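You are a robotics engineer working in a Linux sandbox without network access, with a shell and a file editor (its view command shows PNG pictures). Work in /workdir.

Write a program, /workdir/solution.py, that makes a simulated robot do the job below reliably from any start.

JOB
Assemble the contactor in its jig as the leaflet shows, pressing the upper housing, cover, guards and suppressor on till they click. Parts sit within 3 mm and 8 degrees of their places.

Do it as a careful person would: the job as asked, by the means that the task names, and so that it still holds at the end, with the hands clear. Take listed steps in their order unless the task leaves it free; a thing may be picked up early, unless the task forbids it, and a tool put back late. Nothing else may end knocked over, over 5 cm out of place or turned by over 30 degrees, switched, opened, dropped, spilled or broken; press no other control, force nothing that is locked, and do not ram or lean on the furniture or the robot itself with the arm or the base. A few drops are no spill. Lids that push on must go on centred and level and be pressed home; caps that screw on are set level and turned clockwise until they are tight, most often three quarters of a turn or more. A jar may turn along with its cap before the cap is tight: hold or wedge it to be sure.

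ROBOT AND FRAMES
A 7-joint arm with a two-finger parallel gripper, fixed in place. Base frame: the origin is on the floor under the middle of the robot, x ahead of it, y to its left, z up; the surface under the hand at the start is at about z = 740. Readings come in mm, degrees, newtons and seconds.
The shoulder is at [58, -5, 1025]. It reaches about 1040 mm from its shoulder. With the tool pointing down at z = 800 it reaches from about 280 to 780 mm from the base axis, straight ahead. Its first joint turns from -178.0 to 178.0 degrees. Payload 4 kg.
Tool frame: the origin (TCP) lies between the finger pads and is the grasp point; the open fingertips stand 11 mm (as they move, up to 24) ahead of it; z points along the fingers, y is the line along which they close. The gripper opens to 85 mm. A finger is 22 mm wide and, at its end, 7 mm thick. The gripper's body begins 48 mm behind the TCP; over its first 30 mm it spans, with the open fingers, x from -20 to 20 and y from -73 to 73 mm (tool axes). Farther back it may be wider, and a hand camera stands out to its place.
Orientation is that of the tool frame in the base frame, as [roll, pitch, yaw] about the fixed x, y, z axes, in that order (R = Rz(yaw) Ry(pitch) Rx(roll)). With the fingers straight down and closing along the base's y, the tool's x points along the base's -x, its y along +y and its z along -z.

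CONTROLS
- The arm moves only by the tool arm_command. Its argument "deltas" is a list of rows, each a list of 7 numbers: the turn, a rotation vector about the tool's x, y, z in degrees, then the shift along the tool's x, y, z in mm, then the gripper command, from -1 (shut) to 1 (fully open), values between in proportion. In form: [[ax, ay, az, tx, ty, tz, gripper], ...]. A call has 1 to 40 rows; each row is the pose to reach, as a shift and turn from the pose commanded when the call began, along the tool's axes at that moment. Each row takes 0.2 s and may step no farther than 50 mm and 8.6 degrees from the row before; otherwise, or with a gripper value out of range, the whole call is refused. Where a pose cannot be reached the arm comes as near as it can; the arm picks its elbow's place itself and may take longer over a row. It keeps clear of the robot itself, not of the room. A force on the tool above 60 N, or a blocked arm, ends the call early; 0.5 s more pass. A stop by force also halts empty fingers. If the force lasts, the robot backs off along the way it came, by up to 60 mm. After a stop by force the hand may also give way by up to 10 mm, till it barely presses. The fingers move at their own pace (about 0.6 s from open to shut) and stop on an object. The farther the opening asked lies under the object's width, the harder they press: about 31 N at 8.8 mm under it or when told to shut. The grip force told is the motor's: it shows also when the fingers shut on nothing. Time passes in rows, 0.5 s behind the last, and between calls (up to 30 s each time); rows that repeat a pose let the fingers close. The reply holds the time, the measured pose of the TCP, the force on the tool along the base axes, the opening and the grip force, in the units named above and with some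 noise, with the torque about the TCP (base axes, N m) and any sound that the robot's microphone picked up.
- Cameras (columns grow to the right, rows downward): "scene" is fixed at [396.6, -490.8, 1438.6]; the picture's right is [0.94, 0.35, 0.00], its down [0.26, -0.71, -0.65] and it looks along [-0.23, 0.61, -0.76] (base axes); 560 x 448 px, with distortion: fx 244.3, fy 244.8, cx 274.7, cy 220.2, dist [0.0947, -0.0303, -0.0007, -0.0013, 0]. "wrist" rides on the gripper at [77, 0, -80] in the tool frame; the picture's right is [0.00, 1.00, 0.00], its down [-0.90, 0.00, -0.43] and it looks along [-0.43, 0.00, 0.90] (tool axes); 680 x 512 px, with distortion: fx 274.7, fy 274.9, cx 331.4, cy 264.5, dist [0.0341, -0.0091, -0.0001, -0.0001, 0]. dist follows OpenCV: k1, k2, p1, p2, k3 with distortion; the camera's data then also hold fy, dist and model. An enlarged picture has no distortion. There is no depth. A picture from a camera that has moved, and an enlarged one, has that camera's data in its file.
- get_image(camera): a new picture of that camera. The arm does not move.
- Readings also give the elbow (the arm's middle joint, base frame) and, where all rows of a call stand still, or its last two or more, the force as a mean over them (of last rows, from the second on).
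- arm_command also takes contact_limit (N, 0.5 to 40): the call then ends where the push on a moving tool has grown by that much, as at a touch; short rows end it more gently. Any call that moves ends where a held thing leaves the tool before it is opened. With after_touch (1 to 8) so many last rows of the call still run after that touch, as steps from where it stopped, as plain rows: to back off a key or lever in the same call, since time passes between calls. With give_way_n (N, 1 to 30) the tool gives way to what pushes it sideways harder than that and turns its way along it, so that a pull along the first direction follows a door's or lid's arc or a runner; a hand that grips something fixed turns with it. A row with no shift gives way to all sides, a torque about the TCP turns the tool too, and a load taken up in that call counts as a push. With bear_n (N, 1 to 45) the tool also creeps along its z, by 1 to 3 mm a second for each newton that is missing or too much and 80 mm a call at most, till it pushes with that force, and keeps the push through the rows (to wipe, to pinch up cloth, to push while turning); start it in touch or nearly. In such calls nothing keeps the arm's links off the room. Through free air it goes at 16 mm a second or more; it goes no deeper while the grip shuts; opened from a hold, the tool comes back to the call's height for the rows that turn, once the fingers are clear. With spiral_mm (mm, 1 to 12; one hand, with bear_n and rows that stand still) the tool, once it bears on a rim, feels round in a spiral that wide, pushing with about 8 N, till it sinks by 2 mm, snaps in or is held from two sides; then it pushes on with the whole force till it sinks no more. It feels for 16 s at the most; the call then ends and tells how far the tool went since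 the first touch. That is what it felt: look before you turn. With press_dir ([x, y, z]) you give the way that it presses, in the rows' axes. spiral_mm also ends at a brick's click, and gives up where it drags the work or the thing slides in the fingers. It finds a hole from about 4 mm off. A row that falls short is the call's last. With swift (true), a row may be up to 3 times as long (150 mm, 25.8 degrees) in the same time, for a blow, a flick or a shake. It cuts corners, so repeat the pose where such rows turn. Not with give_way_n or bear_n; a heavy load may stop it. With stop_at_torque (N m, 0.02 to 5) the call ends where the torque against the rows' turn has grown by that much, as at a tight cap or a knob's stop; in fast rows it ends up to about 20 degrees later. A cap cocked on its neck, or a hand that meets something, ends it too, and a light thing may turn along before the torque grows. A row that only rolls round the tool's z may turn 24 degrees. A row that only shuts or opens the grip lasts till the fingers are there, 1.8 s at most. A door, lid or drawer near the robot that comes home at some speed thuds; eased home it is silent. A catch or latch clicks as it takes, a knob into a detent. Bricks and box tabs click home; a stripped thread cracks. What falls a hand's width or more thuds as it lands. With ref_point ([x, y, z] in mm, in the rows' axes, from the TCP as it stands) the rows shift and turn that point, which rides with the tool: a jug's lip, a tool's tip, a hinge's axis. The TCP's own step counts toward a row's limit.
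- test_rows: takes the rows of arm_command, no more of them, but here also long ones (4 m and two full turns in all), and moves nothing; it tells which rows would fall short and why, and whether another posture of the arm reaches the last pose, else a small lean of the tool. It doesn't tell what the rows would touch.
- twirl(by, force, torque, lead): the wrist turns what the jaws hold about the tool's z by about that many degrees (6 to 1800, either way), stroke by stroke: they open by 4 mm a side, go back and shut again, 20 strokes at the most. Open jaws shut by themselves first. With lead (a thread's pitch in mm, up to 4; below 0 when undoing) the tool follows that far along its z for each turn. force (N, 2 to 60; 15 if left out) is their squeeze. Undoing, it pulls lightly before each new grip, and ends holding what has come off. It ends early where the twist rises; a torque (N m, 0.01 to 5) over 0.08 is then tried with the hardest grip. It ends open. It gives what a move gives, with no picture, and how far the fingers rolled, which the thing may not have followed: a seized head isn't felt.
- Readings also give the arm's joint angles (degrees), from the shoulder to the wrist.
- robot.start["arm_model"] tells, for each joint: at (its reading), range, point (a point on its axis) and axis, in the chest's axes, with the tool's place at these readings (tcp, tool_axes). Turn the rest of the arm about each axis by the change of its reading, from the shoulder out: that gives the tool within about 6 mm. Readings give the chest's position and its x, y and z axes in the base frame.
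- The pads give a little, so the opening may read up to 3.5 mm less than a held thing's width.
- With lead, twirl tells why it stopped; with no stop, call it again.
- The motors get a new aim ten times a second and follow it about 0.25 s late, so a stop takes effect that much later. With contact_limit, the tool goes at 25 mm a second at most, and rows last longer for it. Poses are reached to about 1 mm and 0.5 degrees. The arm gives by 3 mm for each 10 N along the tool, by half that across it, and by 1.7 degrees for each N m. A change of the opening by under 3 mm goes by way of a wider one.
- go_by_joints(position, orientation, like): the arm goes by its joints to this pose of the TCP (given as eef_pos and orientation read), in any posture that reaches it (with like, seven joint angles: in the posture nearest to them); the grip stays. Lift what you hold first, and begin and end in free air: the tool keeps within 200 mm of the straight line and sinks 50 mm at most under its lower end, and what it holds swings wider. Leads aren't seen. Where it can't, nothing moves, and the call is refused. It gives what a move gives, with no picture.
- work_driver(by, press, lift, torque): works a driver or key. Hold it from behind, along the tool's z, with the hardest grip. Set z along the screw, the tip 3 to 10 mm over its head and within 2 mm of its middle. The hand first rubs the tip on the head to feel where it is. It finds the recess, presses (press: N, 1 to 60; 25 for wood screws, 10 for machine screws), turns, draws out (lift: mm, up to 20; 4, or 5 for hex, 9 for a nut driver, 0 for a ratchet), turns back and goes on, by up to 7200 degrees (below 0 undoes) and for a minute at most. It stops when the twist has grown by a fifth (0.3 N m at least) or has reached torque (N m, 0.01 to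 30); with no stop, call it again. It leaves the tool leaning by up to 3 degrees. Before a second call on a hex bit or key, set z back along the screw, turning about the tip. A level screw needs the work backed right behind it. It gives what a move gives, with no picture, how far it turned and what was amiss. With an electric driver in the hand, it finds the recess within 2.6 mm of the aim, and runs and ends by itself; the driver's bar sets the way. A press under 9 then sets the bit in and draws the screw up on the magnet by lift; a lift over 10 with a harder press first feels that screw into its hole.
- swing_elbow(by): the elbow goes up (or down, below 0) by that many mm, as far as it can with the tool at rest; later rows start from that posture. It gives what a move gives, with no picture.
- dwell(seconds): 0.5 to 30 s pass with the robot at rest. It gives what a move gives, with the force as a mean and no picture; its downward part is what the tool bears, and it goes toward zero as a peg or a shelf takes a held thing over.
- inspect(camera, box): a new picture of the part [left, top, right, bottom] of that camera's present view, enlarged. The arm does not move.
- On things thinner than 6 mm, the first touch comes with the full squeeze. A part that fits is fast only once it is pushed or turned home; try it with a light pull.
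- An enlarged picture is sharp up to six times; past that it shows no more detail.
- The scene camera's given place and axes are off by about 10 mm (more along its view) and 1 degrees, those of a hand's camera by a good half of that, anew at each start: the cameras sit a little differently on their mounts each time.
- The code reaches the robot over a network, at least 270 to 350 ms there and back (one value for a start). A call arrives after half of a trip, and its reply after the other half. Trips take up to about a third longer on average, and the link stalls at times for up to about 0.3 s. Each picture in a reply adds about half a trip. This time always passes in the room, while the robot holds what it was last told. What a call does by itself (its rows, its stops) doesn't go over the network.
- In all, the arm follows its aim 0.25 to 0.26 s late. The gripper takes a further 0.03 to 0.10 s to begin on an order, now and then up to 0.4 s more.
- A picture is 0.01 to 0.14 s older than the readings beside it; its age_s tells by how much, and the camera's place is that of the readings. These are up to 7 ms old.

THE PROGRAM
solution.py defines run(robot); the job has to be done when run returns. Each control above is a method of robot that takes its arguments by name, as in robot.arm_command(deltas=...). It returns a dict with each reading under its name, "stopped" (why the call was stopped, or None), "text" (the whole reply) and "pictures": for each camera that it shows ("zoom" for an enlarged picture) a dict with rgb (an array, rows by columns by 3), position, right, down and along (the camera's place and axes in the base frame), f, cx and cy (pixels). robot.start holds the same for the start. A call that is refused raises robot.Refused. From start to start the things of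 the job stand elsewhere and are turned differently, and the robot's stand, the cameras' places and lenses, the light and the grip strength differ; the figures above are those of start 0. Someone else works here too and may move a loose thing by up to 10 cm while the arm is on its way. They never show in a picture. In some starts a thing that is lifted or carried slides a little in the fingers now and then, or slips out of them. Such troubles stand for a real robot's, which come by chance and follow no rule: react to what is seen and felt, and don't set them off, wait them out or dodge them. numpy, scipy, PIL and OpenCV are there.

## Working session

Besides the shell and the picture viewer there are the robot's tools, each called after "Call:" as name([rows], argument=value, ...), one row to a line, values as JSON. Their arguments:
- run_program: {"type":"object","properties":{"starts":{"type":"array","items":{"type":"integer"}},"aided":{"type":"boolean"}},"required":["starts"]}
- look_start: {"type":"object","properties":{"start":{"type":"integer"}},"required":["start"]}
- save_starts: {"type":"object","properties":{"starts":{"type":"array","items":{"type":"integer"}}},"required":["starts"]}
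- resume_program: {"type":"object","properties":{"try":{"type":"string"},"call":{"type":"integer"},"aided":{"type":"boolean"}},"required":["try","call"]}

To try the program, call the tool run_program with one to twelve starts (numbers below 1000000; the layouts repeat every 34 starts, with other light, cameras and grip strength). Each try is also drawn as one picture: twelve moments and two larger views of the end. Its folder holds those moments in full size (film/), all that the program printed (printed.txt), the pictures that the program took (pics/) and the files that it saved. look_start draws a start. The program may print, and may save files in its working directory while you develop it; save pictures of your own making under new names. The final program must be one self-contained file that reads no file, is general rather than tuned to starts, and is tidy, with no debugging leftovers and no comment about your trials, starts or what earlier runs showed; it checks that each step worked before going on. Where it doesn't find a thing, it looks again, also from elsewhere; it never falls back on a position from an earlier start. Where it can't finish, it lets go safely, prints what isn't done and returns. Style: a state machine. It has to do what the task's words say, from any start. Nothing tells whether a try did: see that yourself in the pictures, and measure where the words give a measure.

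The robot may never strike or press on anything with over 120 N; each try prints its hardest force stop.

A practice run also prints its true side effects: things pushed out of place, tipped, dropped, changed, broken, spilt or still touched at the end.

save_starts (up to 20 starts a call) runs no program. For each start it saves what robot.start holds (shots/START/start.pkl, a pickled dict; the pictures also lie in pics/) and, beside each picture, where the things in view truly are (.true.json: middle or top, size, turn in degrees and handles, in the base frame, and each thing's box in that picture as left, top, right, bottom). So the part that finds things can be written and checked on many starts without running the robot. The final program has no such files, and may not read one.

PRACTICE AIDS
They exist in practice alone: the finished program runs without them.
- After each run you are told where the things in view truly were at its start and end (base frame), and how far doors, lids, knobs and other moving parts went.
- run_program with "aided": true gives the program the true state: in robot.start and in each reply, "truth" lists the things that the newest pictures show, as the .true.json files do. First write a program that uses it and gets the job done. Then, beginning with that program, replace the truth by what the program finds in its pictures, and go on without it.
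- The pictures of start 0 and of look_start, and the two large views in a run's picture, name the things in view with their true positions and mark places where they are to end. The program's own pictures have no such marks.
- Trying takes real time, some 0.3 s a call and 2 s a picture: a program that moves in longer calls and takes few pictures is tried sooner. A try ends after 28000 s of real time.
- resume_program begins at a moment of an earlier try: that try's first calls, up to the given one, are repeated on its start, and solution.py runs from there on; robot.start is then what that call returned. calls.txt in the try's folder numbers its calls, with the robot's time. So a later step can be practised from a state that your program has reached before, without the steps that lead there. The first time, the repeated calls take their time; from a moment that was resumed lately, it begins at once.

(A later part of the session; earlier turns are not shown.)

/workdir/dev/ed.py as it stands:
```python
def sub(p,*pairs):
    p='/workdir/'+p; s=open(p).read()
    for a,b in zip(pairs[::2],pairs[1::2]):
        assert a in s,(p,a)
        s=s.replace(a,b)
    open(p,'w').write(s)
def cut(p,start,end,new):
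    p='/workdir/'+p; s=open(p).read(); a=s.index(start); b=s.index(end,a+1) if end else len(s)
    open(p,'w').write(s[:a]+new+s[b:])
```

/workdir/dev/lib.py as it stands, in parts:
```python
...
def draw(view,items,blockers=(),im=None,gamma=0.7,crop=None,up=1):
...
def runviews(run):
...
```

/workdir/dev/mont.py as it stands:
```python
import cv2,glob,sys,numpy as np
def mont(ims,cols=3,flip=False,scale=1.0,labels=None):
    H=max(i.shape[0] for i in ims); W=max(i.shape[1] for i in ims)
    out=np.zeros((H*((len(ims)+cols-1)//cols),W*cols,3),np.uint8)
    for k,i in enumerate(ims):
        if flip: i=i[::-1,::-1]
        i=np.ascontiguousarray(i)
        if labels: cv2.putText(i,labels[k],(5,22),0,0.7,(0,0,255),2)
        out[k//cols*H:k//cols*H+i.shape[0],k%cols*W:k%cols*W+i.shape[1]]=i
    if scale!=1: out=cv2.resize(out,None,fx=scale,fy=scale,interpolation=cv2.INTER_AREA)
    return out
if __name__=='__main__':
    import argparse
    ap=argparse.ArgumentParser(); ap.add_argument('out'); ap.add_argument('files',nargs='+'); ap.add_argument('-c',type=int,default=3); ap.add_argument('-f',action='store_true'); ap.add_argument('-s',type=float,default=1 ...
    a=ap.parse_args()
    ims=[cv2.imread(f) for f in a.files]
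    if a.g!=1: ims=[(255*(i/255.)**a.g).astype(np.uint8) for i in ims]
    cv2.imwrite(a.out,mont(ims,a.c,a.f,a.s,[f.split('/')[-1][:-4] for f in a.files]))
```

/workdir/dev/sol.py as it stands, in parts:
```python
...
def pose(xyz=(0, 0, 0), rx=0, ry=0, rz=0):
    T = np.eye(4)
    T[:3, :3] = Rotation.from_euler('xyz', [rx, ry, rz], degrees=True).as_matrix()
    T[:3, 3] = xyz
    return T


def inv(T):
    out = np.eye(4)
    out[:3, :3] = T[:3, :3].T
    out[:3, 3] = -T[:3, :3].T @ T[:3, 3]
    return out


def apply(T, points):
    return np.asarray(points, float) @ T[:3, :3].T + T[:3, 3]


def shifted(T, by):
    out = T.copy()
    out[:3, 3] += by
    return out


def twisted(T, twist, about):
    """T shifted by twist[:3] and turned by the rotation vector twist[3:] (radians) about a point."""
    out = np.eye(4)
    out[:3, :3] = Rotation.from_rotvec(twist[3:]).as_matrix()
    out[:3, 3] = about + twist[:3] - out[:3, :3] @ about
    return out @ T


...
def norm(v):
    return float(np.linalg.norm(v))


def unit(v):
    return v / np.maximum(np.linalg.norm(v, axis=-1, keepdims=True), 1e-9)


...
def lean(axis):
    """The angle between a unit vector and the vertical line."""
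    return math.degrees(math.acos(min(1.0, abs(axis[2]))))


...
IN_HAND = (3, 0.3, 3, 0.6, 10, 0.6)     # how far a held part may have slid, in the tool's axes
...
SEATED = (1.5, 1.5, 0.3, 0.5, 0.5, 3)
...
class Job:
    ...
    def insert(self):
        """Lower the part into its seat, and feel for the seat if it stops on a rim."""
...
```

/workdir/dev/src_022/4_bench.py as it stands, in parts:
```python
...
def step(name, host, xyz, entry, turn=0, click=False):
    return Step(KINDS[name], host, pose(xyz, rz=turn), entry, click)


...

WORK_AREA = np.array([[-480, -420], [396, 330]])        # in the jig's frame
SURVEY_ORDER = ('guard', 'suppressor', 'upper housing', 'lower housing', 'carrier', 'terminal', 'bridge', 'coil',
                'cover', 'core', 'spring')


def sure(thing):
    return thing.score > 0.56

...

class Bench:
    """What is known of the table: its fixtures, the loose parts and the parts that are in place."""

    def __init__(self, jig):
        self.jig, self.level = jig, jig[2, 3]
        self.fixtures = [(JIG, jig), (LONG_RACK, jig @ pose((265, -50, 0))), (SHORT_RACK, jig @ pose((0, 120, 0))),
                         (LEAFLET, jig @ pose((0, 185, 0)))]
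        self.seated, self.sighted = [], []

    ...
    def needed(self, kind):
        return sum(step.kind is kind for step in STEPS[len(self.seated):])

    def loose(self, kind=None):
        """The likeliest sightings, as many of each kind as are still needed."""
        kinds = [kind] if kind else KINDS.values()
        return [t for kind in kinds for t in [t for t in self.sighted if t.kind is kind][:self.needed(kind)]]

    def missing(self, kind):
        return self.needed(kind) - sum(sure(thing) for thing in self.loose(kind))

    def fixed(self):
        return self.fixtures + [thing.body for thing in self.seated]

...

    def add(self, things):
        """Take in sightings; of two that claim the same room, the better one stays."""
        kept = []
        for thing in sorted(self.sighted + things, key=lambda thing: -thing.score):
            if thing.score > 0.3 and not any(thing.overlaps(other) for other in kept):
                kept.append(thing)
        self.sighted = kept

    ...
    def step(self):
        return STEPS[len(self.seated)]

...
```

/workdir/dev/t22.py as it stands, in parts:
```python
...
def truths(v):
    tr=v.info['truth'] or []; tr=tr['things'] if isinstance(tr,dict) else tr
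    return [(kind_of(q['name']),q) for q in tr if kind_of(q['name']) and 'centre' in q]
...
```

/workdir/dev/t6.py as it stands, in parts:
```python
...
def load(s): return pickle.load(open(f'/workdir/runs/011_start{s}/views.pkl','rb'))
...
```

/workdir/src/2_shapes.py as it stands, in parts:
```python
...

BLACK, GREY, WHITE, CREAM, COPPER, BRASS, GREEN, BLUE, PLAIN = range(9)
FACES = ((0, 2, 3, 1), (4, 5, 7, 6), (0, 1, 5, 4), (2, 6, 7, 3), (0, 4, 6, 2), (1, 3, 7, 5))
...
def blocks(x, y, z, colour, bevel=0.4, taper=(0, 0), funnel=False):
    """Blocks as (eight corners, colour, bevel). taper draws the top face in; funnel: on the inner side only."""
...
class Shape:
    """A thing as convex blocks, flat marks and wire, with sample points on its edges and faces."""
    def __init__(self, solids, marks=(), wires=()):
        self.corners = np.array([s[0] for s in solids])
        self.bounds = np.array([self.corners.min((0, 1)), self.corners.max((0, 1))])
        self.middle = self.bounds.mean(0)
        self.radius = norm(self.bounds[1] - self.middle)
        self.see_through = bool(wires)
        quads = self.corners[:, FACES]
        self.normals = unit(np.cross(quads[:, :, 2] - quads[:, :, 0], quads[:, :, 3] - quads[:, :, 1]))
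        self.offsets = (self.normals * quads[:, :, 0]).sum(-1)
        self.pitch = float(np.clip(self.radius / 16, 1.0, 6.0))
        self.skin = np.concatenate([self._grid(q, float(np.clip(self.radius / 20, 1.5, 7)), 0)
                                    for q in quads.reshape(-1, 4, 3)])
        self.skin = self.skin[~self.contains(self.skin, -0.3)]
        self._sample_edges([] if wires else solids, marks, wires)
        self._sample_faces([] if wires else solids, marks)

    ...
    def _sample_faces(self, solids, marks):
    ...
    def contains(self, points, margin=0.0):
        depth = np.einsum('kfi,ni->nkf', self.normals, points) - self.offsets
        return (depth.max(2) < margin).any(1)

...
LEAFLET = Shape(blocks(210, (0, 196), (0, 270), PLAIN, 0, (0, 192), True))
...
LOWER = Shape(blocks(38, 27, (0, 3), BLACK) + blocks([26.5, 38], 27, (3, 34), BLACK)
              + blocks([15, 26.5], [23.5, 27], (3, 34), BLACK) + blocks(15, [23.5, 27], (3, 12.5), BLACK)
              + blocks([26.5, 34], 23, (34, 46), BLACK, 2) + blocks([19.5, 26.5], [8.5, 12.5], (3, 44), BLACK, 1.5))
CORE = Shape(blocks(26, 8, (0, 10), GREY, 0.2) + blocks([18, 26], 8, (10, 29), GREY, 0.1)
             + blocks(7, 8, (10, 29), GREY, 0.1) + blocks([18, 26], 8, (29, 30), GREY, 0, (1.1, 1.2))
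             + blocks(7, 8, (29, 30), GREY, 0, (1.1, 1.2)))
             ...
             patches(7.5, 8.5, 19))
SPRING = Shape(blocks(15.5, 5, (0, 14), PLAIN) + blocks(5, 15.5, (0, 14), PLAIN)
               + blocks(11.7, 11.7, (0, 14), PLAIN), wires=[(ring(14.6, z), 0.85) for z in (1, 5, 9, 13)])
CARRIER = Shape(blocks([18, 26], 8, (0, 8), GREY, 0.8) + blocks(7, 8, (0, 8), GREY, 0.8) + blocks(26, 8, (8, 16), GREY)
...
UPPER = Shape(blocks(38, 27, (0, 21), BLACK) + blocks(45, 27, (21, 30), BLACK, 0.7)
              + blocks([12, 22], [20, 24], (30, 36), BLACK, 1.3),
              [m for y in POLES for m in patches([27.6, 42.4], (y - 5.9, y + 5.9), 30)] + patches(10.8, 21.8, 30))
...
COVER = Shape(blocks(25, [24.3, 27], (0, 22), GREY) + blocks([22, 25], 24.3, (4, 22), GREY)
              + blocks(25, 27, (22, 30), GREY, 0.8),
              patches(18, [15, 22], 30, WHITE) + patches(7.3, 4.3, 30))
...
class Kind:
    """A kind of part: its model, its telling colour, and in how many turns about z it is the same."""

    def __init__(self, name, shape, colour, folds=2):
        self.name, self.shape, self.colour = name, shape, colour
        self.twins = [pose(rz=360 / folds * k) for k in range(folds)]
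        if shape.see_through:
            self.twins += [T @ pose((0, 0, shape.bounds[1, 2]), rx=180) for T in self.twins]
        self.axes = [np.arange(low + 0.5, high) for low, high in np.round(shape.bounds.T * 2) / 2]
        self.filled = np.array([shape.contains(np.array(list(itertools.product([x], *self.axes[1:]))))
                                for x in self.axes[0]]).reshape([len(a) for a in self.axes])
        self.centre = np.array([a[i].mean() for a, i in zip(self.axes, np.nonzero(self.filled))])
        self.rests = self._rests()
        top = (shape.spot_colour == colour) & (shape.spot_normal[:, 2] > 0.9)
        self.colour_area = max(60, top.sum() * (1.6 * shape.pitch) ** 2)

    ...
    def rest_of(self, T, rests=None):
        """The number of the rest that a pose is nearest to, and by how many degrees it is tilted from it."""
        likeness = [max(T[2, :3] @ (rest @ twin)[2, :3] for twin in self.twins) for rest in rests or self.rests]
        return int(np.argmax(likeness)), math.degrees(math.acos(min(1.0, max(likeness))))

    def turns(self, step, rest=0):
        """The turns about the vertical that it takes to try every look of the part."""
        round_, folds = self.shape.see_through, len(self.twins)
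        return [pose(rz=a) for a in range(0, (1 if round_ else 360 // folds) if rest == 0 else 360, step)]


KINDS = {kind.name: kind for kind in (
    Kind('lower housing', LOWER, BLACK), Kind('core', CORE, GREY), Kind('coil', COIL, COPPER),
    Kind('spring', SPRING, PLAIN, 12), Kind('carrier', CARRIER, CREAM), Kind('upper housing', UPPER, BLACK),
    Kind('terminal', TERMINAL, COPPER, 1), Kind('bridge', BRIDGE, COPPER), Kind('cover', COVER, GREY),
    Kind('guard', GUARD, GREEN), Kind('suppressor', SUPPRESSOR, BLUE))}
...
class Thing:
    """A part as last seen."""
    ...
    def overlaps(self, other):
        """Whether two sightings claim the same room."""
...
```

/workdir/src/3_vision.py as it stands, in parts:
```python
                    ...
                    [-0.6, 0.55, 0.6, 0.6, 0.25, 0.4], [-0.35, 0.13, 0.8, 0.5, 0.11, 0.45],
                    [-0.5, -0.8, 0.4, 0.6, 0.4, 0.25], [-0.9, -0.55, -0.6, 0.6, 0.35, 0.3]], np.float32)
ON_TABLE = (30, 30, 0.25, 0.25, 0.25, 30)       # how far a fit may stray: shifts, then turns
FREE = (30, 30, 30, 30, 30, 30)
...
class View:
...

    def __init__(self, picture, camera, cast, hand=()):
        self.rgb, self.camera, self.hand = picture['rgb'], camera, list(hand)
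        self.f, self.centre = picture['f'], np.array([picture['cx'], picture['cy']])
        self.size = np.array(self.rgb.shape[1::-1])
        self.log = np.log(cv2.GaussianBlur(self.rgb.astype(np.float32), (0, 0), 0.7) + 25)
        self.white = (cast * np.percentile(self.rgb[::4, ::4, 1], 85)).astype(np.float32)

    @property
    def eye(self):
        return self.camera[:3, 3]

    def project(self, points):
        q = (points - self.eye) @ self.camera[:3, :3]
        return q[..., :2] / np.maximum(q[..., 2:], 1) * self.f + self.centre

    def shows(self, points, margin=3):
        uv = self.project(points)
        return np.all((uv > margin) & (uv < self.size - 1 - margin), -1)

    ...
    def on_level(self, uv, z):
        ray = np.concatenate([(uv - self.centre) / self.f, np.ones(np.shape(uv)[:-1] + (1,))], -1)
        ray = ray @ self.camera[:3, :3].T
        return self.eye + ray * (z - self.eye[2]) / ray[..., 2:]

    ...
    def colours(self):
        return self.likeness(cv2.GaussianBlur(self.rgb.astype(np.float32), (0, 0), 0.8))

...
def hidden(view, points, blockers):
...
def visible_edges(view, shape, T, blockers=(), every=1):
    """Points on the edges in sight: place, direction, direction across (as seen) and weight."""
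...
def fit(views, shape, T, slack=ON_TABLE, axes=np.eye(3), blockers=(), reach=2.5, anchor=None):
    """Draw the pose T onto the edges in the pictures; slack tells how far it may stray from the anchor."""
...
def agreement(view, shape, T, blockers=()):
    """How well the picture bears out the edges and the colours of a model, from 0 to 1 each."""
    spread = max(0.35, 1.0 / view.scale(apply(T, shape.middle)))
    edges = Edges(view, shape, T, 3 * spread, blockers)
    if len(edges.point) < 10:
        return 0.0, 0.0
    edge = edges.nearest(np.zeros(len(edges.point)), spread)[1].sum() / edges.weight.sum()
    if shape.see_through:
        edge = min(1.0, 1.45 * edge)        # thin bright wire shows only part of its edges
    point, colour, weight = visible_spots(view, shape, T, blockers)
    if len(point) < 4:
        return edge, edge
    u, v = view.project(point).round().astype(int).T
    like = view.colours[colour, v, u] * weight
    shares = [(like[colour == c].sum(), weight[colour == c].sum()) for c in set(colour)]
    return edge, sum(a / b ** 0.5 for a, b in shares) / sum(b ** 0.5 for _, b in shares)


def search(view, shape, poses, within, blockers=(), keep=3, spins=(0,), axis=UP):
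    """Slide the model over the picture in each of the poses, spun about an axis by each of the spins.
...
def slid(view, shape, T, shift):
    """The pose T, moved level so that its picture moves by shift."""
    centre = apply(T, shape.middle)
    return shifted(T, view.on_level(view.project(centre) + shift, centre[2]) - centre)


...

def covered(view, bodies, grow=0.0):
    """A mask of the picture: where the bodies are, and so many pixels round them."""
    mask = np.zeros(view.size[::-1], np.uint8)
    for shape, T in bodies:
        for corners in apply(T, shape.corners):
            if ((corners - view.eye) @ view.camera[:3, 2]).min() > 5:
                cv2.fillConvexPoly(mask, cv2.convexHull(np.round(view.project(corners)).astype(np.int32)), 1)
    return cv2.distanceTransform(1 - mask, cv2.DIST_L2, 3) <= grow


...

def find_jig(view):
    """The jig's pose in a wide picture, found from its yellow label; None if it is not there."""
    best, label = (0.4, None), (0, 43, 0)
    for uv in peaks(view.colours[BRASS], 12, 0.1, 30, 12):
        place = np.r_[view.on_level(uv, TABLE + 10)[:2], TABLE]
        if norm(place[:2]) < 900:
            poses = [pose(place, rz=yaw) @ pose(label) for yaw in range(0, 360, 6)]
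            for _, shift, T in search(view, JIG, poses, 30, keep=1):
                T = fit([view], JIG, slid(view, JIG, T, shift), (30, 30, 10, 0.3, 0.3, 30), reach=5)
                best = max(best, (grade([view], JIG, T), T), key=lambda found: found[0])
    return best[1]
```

View /tmp/m.png

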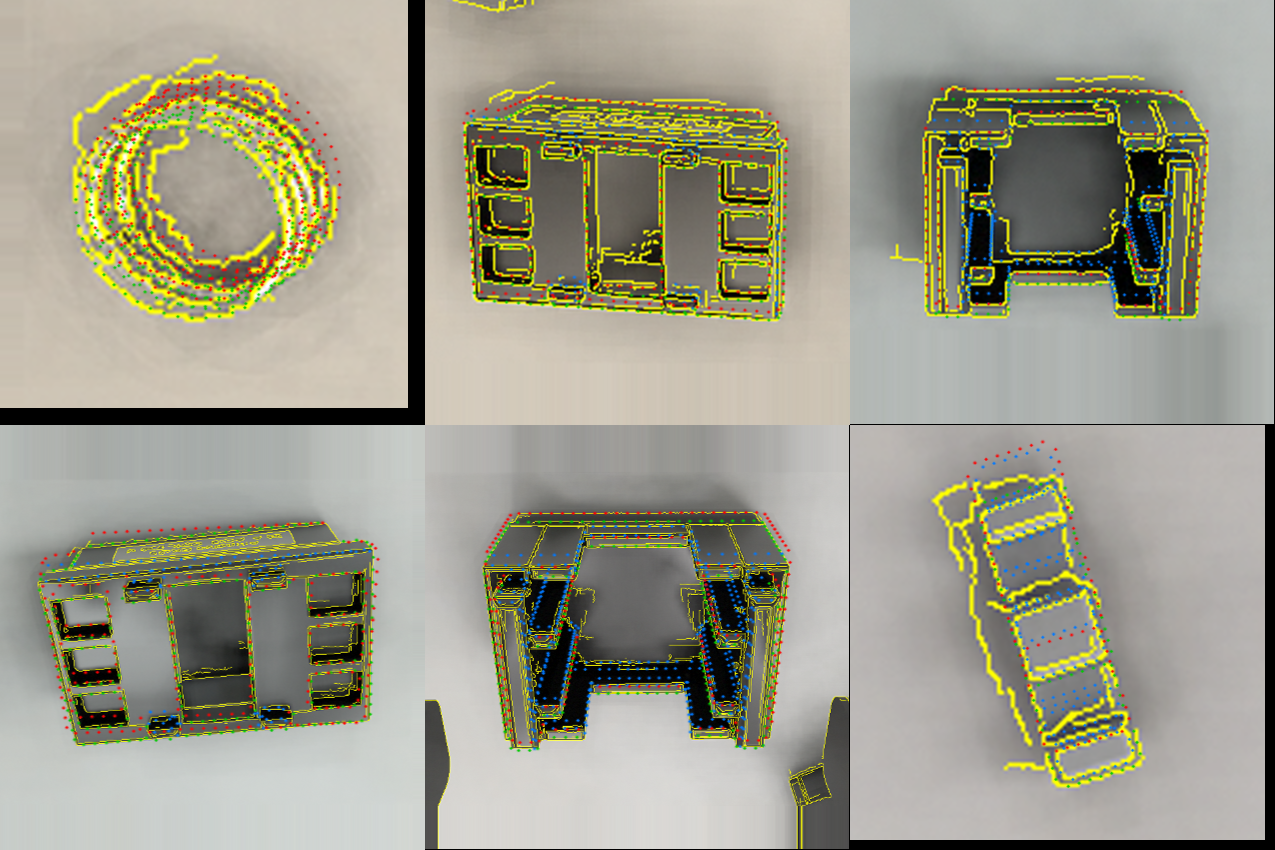

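```bash
cd /workdir && python - <<'E'
import sys; sys.path.insert(0,'dev')
from ed import *
cut('src/3_vision.py',"def covered(","def find_jig(",'''def distance_from(view, bodies):
    """For each pixel, how many pixels away the nearest of the bodies shows."""
    free = np.ones(view.size[::-1], np.uint8)
    for shape, T in bodies:
        corners = apply(T, shape.corners)
        ahead = ((corners - view.eye) @ view.camera[:3, 2]).min(1) > 5
        for outline in np.round(view.project(corners[ahead])).astype(np.int32):
            cv2.fillConvexPoly(free, cv2.convexHull(outline), 0)
    return cv2.distanceTransform(free, cv2.DIST_L2, 3)


def completeness(view, shape, T, others):
    """The share of the picture's edges, on and round a model, that the model accounts for."""
    scale = view.scale(apply(T, shape.middle))
    away = distance_from(view, [(shape, T)])
    lines = view.lines & (away < 7 * scale) & ((away == 0) | (distance_from(view, view.hand + others) > 2 + scale))
    point, along = visible_edges(view, shape, T, others)[:2]
    strokes = view.project(point[:, None] + [[-0.7], [0.7]] * along[:, None] * shape.pitch)
    undrawn = cv2.polylines(np.ones(lines.shape, np.uint8), list(np.round(strokes).astype(np.int32)), False, 0)
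    on_edge = cv2.distanceTransform(undrawn, cv2.DIST_L2, 3)[lines] < 1.1 + 0.25 * scale
    return (2 * on_edge.sum() + (away[lines] < 1.5 + 0.5 * scale).sum()) / (3 * lines.sum() + 3)


def grade(views, shape, T, blockers=()):
    """How well the pictures bear out a thing that is held or built in, from 0 to 1."""
    return float(np.mean([np.dot(agreement(view, shape, T, blockers), (0.75, 0.25)) for view in views]))


def merit(views, shape, T, others):
    """How well a loose part explains the pictures, from 0 to 1; a part that is mostly hidden counts less."""
    points = apply(T, shape.skin[::12])
    shown = max(1 - hidden(view, points + 1.5 * unit(view.eye - points), others).mean() for view in views)
    return min(1, 0.2 + shown) * (0.65 * grade(views, shape, T, others)
                                  + 0.35 * np.mean([completeness(view, shape, T, others) for view in views]))


def best(things):
    return max(things, key=lambda thing: thing.score)


def polish(views, kind, T, slack, others, judge=merit, axes=np.eye(3), stride=2.0):
    """Fit the pose T to the pictures, starting also from either side of it, for as long as that does better."""
    def fitted(start):
        pose_ = fit(views, kind.shape, start, slack, axes, others, anchor=T)
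        return Thing(kind, pose_, judge(views, kind.shape, pose_, others))

    found = fitted(T)
    ways = [way for way in found.pose[:3, :3].T if np.abs(way @ axes) @ np.minimum(slack[:3], 2) > 1.2]
    for _ in range(3):
        other = best([found] + [fitted(shifted(found.pose, side * stride * way)) for way in ways for side in (-1, 1)])
        found, gain = other, other.score - found.score
        if gain < 0.01:
            break
    return found


def match(views, kind, poses, within, others, keep=2):
    """The best sighting of a part that lies level in about one of the poses."""
    found = [Thing(kind, poses[0])]
    for score, shift, T in search(views[0], kind.shape, poses, within, others, keep, (-5, 0, 5)):
        if score > 0.25:
            T = fit(views, kind.shape, slid(views[0], kind.shape, T, shift), blockers=others)
            found.append(Thing(kind, T, merit(views, kind.shape, T, others)))
    found = best(found)
    return polish(views, kind, found.pose, ON_TABLE, others) if found.score > 0.42 else found


def lying(kind, place, level, rest):
    """Poses of a part in one of its rests, turned every way, with its middle over a place."""
    poses = [turn @ kind.rests[rest] for turn in kind.turns(15, rest)]
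    return [shifted(T, np.r_[place[:2] - apply(T, kind.shape.middle)[:2], level]) for T in poses]


def tumbled(kind, middle, eye):
    """Poses of a part that show each of its sides to the eye."""
    height = np.linspace(-1, 1, 162)[1:-1]
    sides = np.c_[np.sqrt(1 - height ** 2)[:, None] * np.c_[np.cos(2.4 * np.arange(160)), np.sin(2.4 * np.arange(160))], height]
    poses = []
    for side in sides[[side[0] >= max((twin[0, :3] @ side for twin in kind.twins)) - 0.01 for side in sides]]:
        T = np.eye(4)
        T[:3, :3] = Rotation.align_vectors([unit(eye - middle)], [side])[0].as_matrix()
        poses.append(shifted(T, middle - apply(T, kind.shape.middle)))
    return poses


def triangulated(views, shape, T):
    """The pose T, as the first picture shows it, moved along the line of sight to where the others show it."""
    middle = apply(T, shape.middle)
    ray = unit(middle - views[0].eye)
    depths = [(0.01, 0.0)]
    for view in views[1:]:
        drift = view.project(middle + ray) - view.project(middle)
        for score, shift, _ in search(view, shape, [T], 18, keep=1):
            depth = shift @ drift / (drift @ drift + 1e-6)
            if norm(shift - depth * drift) < 4 * view.scale(middle) and abs(depth) < 45:
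                depths.append((score * norm(drift), depth))
    return shifted(T, max(depths)[1] * ray)


def match_freely(views, kind, middle, within, others):
    """The sightings of a part that may lie tilted in any way, with its middle near a point."""
    shape, found = kind.shape, []
    for first in range(min(2, len(views))):
        ordered, eye = views[first:] + views[:first], views[first].eye
        for _, shift, T in search(ordered[0], shape, tumbled(kind, middle, eye), within, (), 7, range(0, 360, 8),
                                  unit(eye - middle)):
            T = fit(ordered[:1], shape, slid(ordered[0], shape, T, shift), (30, 30, 3, 10, 10, 10), reach=3.5)
            T = fit(views, shape, triangulated(ordered, shape, T), FREE, blockers=others, reach=4)
            found.append(Thing(kind, T, merit(views, shape, T, others)))
    return [polish(views, kind, thing.pose, FREE, others) for thing in sorted(found, key=lambda thing: -thing.score)[:3]]


def peaks(image, width, floor, apart, most):
    """The highest spots of an image, smoothed over width, that lie apart from each other."""
    image = cv2.GaussianBlur(image.astype(np.float32), (0, 0), width / 2.5)
    found = []
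    while len(found) < most and image.max() > floor:
        v, u = np.unravel_index(image.argmax(), image.shape)
        found.append(np.array([u, v], float))
        cv2.circle(image, (int(u), int(v)), int(apart), 0, -1)
    return found


def clues(view, kind, level, free, by_colour):
    """Places in the free part of a picture where a part may lie: patches of its colour, or any outline."""
    scale = view.scale(view.on_level(view.size / 2, level))
    brush = np.ones((2 * int(3 * scale) + 1,) * 2, np.uint8)
    blobs = cv2.dilate((view.lines & free).astype(np.uint8), brush)
    cv2.drawContours(blobs, cv2.findContours(blobs, cv2.RETR_EXTERNAL, cv2.CHAIN_APPROX_SIMPLE)[0], -1, 1, -1)
    blobs = (cv2.erode(blobs, brush) > 0) & free
    width = kind.colour_area ** 0.5 if by_colour else 1.2 * kind.shape.radius
    found = peaks(view.colours[kind.colour] * blobs if by_colour else blobs, scale * width, 0.2,
                  scale * kind.shape.radius * 0.9, 10)
    return [view.on_level(uv, level + kind.shape.bounds[1, 2] * 0.6) for uv in found]


def in_sight(view, thing):
    return not hidden(view, apply(thing.pose, thing.kind.shape.corners.reshape(-1, 3)), ()).any()


''')
cut('src/4_bench.py',"WORK_AREA = ","class Bench",'''WORK_AREA = np.array([[-480, -420], [396, 330]])        # in the jig's frame
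SURVEY_ORDER = ('guard', 'suppressor', 'carrier', 'terminal', 'bridge', 'coil', 'upper housing', 'lower housing',
                'cover', 'core', 'spring')
CLEAR, LIKELY, FAINT = 0.65, 0.5, 0.36                  # scores of sightings


''')
cut('src/4_bench.py',"    def missing(","    def fixed(",'''    def missing(self, kind):
        return self.needed(kind) - sum(thing.score > CLEAR for thing in self.loose(kind))

''')
cut('src/4_bench.py',"    def add(","    @property\n    def step",'''    def known(self, but=None):
        return self.fixed() + [thing.body for thing in self.loose() if thing is not but and thing.score > CLEAR]

    def possible(self, thing):
        """Whether a sighting lies in the work area, above the table and outside all that is fixed."""
        points, place = apply(thing.pose, thing.kind.shape.skin[::6]), apply(inv(self.jig), thing.middle)[:2]
        inside = sum(shape.contains(apply(inv(T), points), -1.5).mean() for shape, T in self.fixed()
                     if norm(apply(T, shape.middle) - thing.middle) < shape.radius + thing.kind.shape.radius)
        return (inside < 0.1 and points[:, 2].min() > self.level - 4
                and np.all((place > WORK_AREA[0]) & (place < WORK_AREA[1])))

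    def add(self, things):
        """Take in sightings; of two that claim the same room, the better one stays."""
        kept = []
        for thing in sorted(self.sighted + things, key=lambda thing: -thing.score):
            if thing.score > FAINT and not any(thing.overlaps(other) for other in kept):
                kept.append(thing)
        self.sighted = kept

    def forget(self, thing):
        self.sighted = [other for other in self.sighted if other is not thing]

    def doubt(self, view):
        """Drop the sightings that a new picture does not bear out."""
        for thing in [thing for thing in self.sighted if in_sight(view, thing)]:
            self.forget(thing)
            if merit([view], *thing.body, self.known()) > max(thing.score - 0.15, LIKELY):
                self.add([thing])

    def read(self, views):
        """Look through pictures for the parts that are missing: upright ones first, then fallen ones."""
        areas = []
        for view in views:
            pixels = np.stack(np.meshgrid(*(np.arange(n) for n in view.size)), -1)
            place = apply(inv(self.jig), view.on_level(pixels, self.level))[..., :2]
            areas.append(np.all((place > WORK_AREA[0]) & (place < WORK_AREA[1]), -1))
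        for upright, by_colour in ((True, True), (True, False), (False, True), (False, False)):
            for kind, (view, area) in itertools.product((KINDS[name] for name in SURVEY_ORDER), zip(views, areas)):
                if self.missing(kind) and (kind.colour != PLAIN or not by_colour):
                    known = self.known()
                    free = area & (distance_from(view, known + view.hand) > 6)
                    found = [match([view], kind, lying(kind, place, self.level, rest), 0.4 * kind.shape.radius + 6, known)
                             for place in clues(view, kind, self.level, free, by_colour)
                             for rest in ([0] if upright else range(1, len(kind.rests)))]
                    self.add([thing for thing in found if self.possible(thing)])

    def identify(self, views, place, within):
        """The best account of what lies near a place: a missing part in one of its rests, or the next one tilted."""
        kind, known, found = self.step.kind, self.known(), []
        if place[2] < self.level + 45:
            found = [match(views, other, lying(other, place, self.level, rest), within, known)
                     for other in KINDS.values() if other is kind or self.missing(other)
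                     for rest in range(len(other.rests))]
        found = best([Thing(kind, pose(place))] + [thing for thing in found if self.possible(thing)])
        tilted = [] if found.score > 0.72 else match_freely(views, kind, place, within, known)
        return best([found] + [thing for thing in tilted if self.possible(thing) and thing.score > found.score + 0.03])

''')
sub('src/2_shapes.py',"Kind('lower housing', LOWER, BLACK), Kind('core', CORE, GREY)","Kind('lower housing', LOWER), Kind('core', CORE)",
 "Kind('spring', SPRING, PLAIN, 12)","Kind('spring', SPRING, folds=12)","Kind('upper housing', UPPER, BLACK)","Kind('upper housing', UPPER)","Kind('cover', COVER, GREY)","Kind('cover', COVER)",
 "def __init__(self, name, shape, colour, folds=2)","def __init__(self, name, shape, colour=PLAIN, folds=2)")
E
cat > dev/t26.py <<'E'
# survey test on stored runs
from lib import *
from t22 import truths
cv2.setNumThreads(1)
for run in sys.argv[1:]:
    V=runviews(run); vs=[]
    for v in V.values():
        if v.info['state']=='SURVEY': vs.append(v)
        elif vs: break
    b=Bench(vs[0].info['jig']); ck=pickle.load(open(f'runs/{run}/ck.pkl','rb')); b.fixtures[-1]=(LEAFLET,ck[min(ck)]['leaflet'])
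    t=time.time(); b.read(vs); tr={(k.name,*q['centre']):q['tilt'] for v in vs for k,q in truths(v)}
    s=''
    for th in b.loose():
        d,key=min(((norm(np.array(k[1:])-th.middle),k) for k in tr if k[0]==th.kind.name),default=(99,None)); r=th.kind.rest_of(th.pose)[0]
        s+=' %s.%d%s%s'%(th.kind.name[:3],th.score*100,'r%d'%r if r else '','' if d<3 or key is None else '(%dmm)'%d)
    print(run,'%.0fs'%(time.time()-t),len(b.loose()),s,'| extra',[(t.kind.name[:3],round(float(t.score),2)) for t in b.sighted if t not in b.loose()][:5],flush=True)
E
export OMP_NUM_THREADS=1 OPENBLAS_NUM_THREADS=1; python dev/t26.py 022_start0 022_start1 022_start2 & sleep 3; python dev/t26.py 022_start5 022_start7 022_start10; wait
```

```text
022_start0 76s 19  low.71 cor.66 coi.78 spr.82 car.70 upp.72 ter.75 ter.72 ter.71 ter.68 ter.67 ter.66 bri.81 bri.78 bri.67r2 cov.73 gua.78 gua.78 sup.74 | extra [('bri', 0.39), ('cor', 0.39)]
022_start5 103s 19  low.69 cor.68 coi.71 spr.67 car.76 upp.78 ter.76 ter.72 ter.71 ter.68 ter.68 ter.59 bri.80 bri.73 bri.72 cov.75 gua.80 gua.79 sup.77 | extra [('ter', 0.43)]
022_start1 81s 19  low.65 cor.61 coi.66 spr.78 car.67 upp.65 ter.74 ter.74 ter.71 ter.70 ter.65 ter.65 bri.73 bri.69 bri.69 cov.65 gua.76 gua.70 sup.70 | extra [('cor', 0.39)]
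022_start7 166s 19  low.66 cor.59 coi.69 spr.67 car.65 upp.66 ter.73 ter.69 ter.69 ter.58 ter.52r4 ter.51r3(8mm) bri.71r2 bri.71 bri.67 cov.69 gua.75 gua.70 sup.65 | extra [('cor', 0.44), ('ter', 0.38), ('bri', 0.36)]
022_start2 137s 19  low.64 cor.67 coi.71 spr.73 car.69 upp.76 ter.77 ter.71 ter.71 ter.69 ter.67 ter.61 bri.73 bri.70 bri.66 cov.72 gua.74 gua.72 sup.82 | extra [('ter', 0.38), ('ter', 0.36)]
022_start10 161s 18  cor.72 coi.72 spr.68r1(121mm) car.67 upp.70 ter.72 ter.71 ter.70 ter.70 ter.68 ter.65 bri.73 bri.71 bri.66 cov.59(6mm) gua.81(294mm) gua.76 sup.75 | extra [('spr', 0.56), ('spr', 0.47)]
```

```bash
cd /workdir && python - <<'E'
import sys; sys.path.insert(0,'dev')
from ed import *
sub('src/2_shapes.py',"BLACK, GREY, WHITE, CREAM, COPPER, BRASS, GREEN, BLUE, PLAIN = range(9)","BLACK, GREY, WHITE, CREAM, COPPER, BRASS, GREEN, BLUE, STEEL, PLAIN = range(10)",
"SPRING = Shape(blocks(15.5, 5, (0, 14), PLAIN) + blocks(5, 15.5, (0, 14), PLAIN)\n               + blocks(11.7, 11.7, (0, 14), PLAIN)","SPRING = Shape(blocks(15.5, 5, (0, 14), STEEL) + blocks(5, 15.5, (0, 14), STEEL)\n               + blocks(11.7, 11.7, (0, 14), STEEL)",
"self._sample_faces([] if wires else solids, marks)","self._sample_faces(solids, marks)")
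sub('src/3_vision.py',"[-0.9, -0.55, -0.6, 0.6, 0.35, 0.3]], np.float32)","[-0.9, -0.55, -0.6, 0.6, 0.35, 0.3],\n                    [-0.3, 0.0, 0.0, 0.45, 0.1, 0.12]], np.float32)",
"edge = min(1.0, 1.45 * edge)","edge = min(1.0, 1.35 * edge)")
E
cat > dev/t27.py <<'E'
from lib import *
from t22 import truths
V=runviews('022_start7'); vs=[v for v in V.values() if v.info['state']=='SURVEY'][:9]; ims=[]
k=KINDS['terminal']
for v in vs:
    for kk,q in truths(v):
        if kk is k and v.shows(np.array(q['centre']),25):
            th=match([v],k,lying(k,np.array(q['centre']),v.info['jig'][2,3],0),12,[])
            if th.score<0.62:
                print(v.n,q,th.score,agreement(v,k.shape,th.pose),completeness(v,k.shape,th.pose,[]))
                ims+=[draw(v,[th.body],crop=8,up=3.5)]
cv2.imwrite('/tmp/m.png',mont(ims,4))
import cProfile,pstats
b=Bench(vs[0].info['jig']); cProfile.run('b.read(vs[:4])','/tmp/p'); pstats.Stats('/tmp/p').sort_stats('cumtime').print_stats(16)
E
export OMP_NUM_THREADS=1 OPENBLAS_NUM_THREADS=1; python dev/t27.py | cut -c1-260 | sed 's/np.float64//g; s/\(\.[0-9][0-9][0-9]\)[0-9]*/\1/g' | grep -v '^$'
```

```text
32 {'name': 'brass terminal', 'centre': [644.0, 218.0, 748.0], 'size': [30.0, 11.0, 17.0], 'yaw': -31.0, 'tilt': 0, 'foot_top_z': [740.0, 757.0]} 0.533 ((0.471), (0.386)) 0.686
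38 {'name': 'brass terminal', 'centre': [660.0, -215.0, 748.0], 'size': [30.0, 11.0, 17.0], 'yaw': -1.0, 'tilt': 0, 'foot_top_z': [740.0, 757.0]} 0.450 ((0.405), (0.209)) 0.627
41 {'name': 'brass terminal', 'centre': [489.0, -253.0, 748.0], 'size': [30.0, 11.0, 17.0], 'yaw': -102.0, 'tilt': 0, 'foot_top_z': [740.0, 757.0]} 0.517 ((0.490), (0.206)) 0.699
53 {'name': 'brass terminal', 'centre': [365.0, 13.0, 748.0], 'size': [30.0, 11.0, 17.0], 'yaw': -159.0, 'tilt': 0, 'foot_top_z': [740.0, 757.0]} 0.555 ((0.519), (0.369)) 0.692
Mon Dec 21 19:57:19 2026    /tmp/p
         22236015 function calls in 173.484 seconds
   Ordered by: cumulative time
   List reduced from 240 to 16 due to restriction <16>
   ncalls  tottime  percall  cumtime  percall filename:lineno(function)
        1    0.000    0.000  173.490  173.490 {built-in method builtins.exec}
        1    0.000    0.000  173.490  173.490 <string>:1(<module>)
        1    0.113    0.113  173.490  173.490 /workdir/dev/sol.py:862(read)
      940    0.108    0.000  167.658    0.178 /workdir/dev/sol.py:674(match)
      940   11.580    0.012   94.625    0.101 /workdir/dev/sol.py:540(search)
    27826    9.980    0.000   56.574    0.002 /workdir/dev/sol.py:425(visible_edges)
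     1742    0.080    0.000   41.618    0.024 /workdir/dev/sol.py:646(merit)
    43765   15.186    0.000   39.993    0.001 /workdir/dev/sol.py:413(hidden)
     1742    1.486    0.001   31.060    0.018 /workdir/dev/sol.py:499(fit)
     1742    4.114    0.002   29.232    0.017 /workdir/dev/sol.py:629(completeness)
     6466    3.066    0.000   26.518    0.004 /workdir/dev/sol.py:462(__init__)
       70    0.019    0.000   19.564    0.279 /workdir/dev/sol.py:658(polish)
  1475203   19.554    0.000   19.554    0.000 {method 'reduce' of 'numpy.ufunc' objects}
      388    0.013    0.000   19.537    0.050 /workdir/dev/sol.py:660(fitted)
    14197    1.392    0.000   17.506    0.001 /workdir/dev/sol.py:446(visible_spots)
    79487   11.570    0.000   15.913    0.000 /workdir/dev/sol.py:204(hides)
```

View /tmp/m.png

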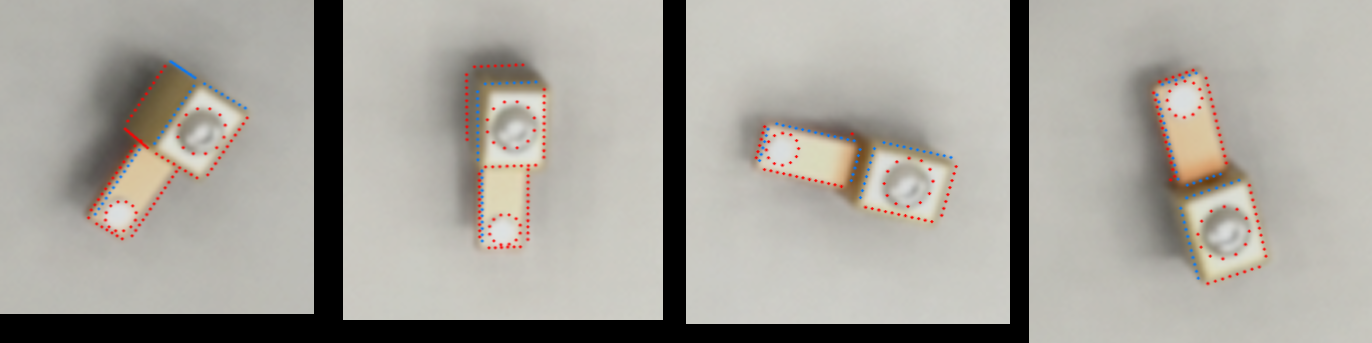

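```bash
cd /workdir && cat > dev/t28.py <<'E'
from lib import *
from t22 import truths
import collections
cv2.setNumThreads(1)
S=collections.defaultdict(list)
for run in sys.argv[1:]:
    V=runviews(run); ns=list(V)
    for i,n in enumerate(ns):
        v=V[n]; st=v.info['state']
        if st not in('MEASURE','AIM','CHECK'): continue
        b=Bench(v.info['jig']); b.seated=[Thing(KINDS[a],T) for a,T in v.info['seated']]; k=KINDS[v.info['thing'][0]]; T=v.info['thing'][1]
        if st=='MEASURE':
            if V[ns[min(i+1,len(ns)-1)]].info['state']!='AIM' or k.name=='spring': continue
            S['M',k.name].append(match([v],k,[T],7,b.fixed()).score)
        elif st=='AIM':
            tool=v.info['tool']; S['H',k.name].append(polish([v],k,tool@v.info['held'],IN_HAND,[],grade,tool[:3,:3]).score)
            bad=twisted(tool@v.info['held'],np.r_[0,0,-3,tool[:3,1]*0.5],tool[:3,3]); S['h-',k.name].append(polish([v],k,bad,IN_HAND,[],grade,tool[:3,:3]).score)
            if lean(T[:3,2])<3 and V[ns[i-1]].info['state']=='MEASURE':
                w=V[ns[i-1]]
        else:
            seat=b.seat(); S['S',k.name].append(polish([v],k,seat,SEATED,b.fixed(),grade,stride=1).score)
            if i+1<len(ns) and len(b.seated)<18 and V[ns[i+1]].info['state']!='CHECK':
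                b.seated.append(Thing(k,seat)); k2=b.step.kind
                if v.shows(apply(b.seat(),k2.shape.middle),30): S['s-',k2.name].append(polish([v],k2,b.seat(),SEATED,b.fixed(),grade,stride=1).score)
        v.__dict__.pop('colours',None)
for t in('M','H','h-','S','s-'): print(t,' '.join('%s %d/%d/%d'%(k[:4],*(100*np.percentile(S[t,k],[0,50,100]))) for k in KINDS if S[t,k]))
E
export OMP_NUM_THREADS=1 OPENBLAS_NUM_THREADS=1; python dev/t28.py 022_start0 022_start1 022_start2 > /tmp/a & sleep 3; python dev/t28.py 022_start5 022_start7 022_start10; wait; cat /tmp/a
```

```text
M lowe 57/58/62 core 64/65/67 coil 68/70/71 carr 60/65/67 uppe 67/71/75 term 67/73/80 brid 70/71/73 cove 72/72/72 guar 69/72/75 supp 70/71/71
H lowe 61/63/67 core 62/65/71 coil 65/69/71 spri 86/89/93 carr 67/71/76 uppe 73/77/81 term 66/77/83 brid 61/70/74 cove 78/78/78 guar 75/78/82 supp 72/74/76
h- lowe 36/39/40 core 35/44/48 coil 38/42/50 spri 60/62/68 carr 42/45/53 uppe 44/45/47 term 26/41/53 brid 38/45/46 cove 40/40/40 guar 44/52/81 supp 36/39/42
S lowe 63/65/68 core 62/65/75 coil 75/79/81 spri 83/88/89 carr 72/75/75 uppe 69/75/81 term 69/73/79 brid 67/72/78 cove 77/79/82 guar 71/79/83 supp 72/74/75
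s- core 20/24/26 coil 17/20/22 spri 43/44/45 carr 32/37/39 uppe 25/26/27 term 18/24/42 brid 30/31/40 cove 34/36/38 guar 29/31/33
M lowe 59/62/66 core 64/66/67 coil 64/70/72 carr 65/69/70 uppe 66/67/75 term 64/71/80 brid 68/70/71 cove 71/74/74 guar 72/73/75 supp 70/70/71
H lowe 61/64/65 core 60/69/70 coil 67/70/73 spri 80/85/88 carr 68/75/76 uppe 75/77/78 term 61/75/85 brid 59/70/78 cove 76/79/79 guar 72/79/85 supp 74/77/79
h- lowe 37/39/44 core 39/44/45 coil 38/40/40 spri 61/64/66 carr 44/46/50 uppe 44/45/48 term 27/43/56 brid 37/45/51 cove 36/42/47 guar 40/52/56 supp 44/55/64
S lowe 65/66/68 core 68/68/69 coil 75/77/79 spri 85/87/88 carr 72/74/76 uppe 67/73/77 term 67/73/79 brid 63/70/76 cove 75/79/82 guar 68/78/85 supp 73/74/75
s- core 12/26/27 coil 17/24/25 spri 43/43/45 carr 34/36/36 uppe 25/28/29 term 14/25/42 brid 28/32/35 cove 23/24/25 guar 26/30/34
```

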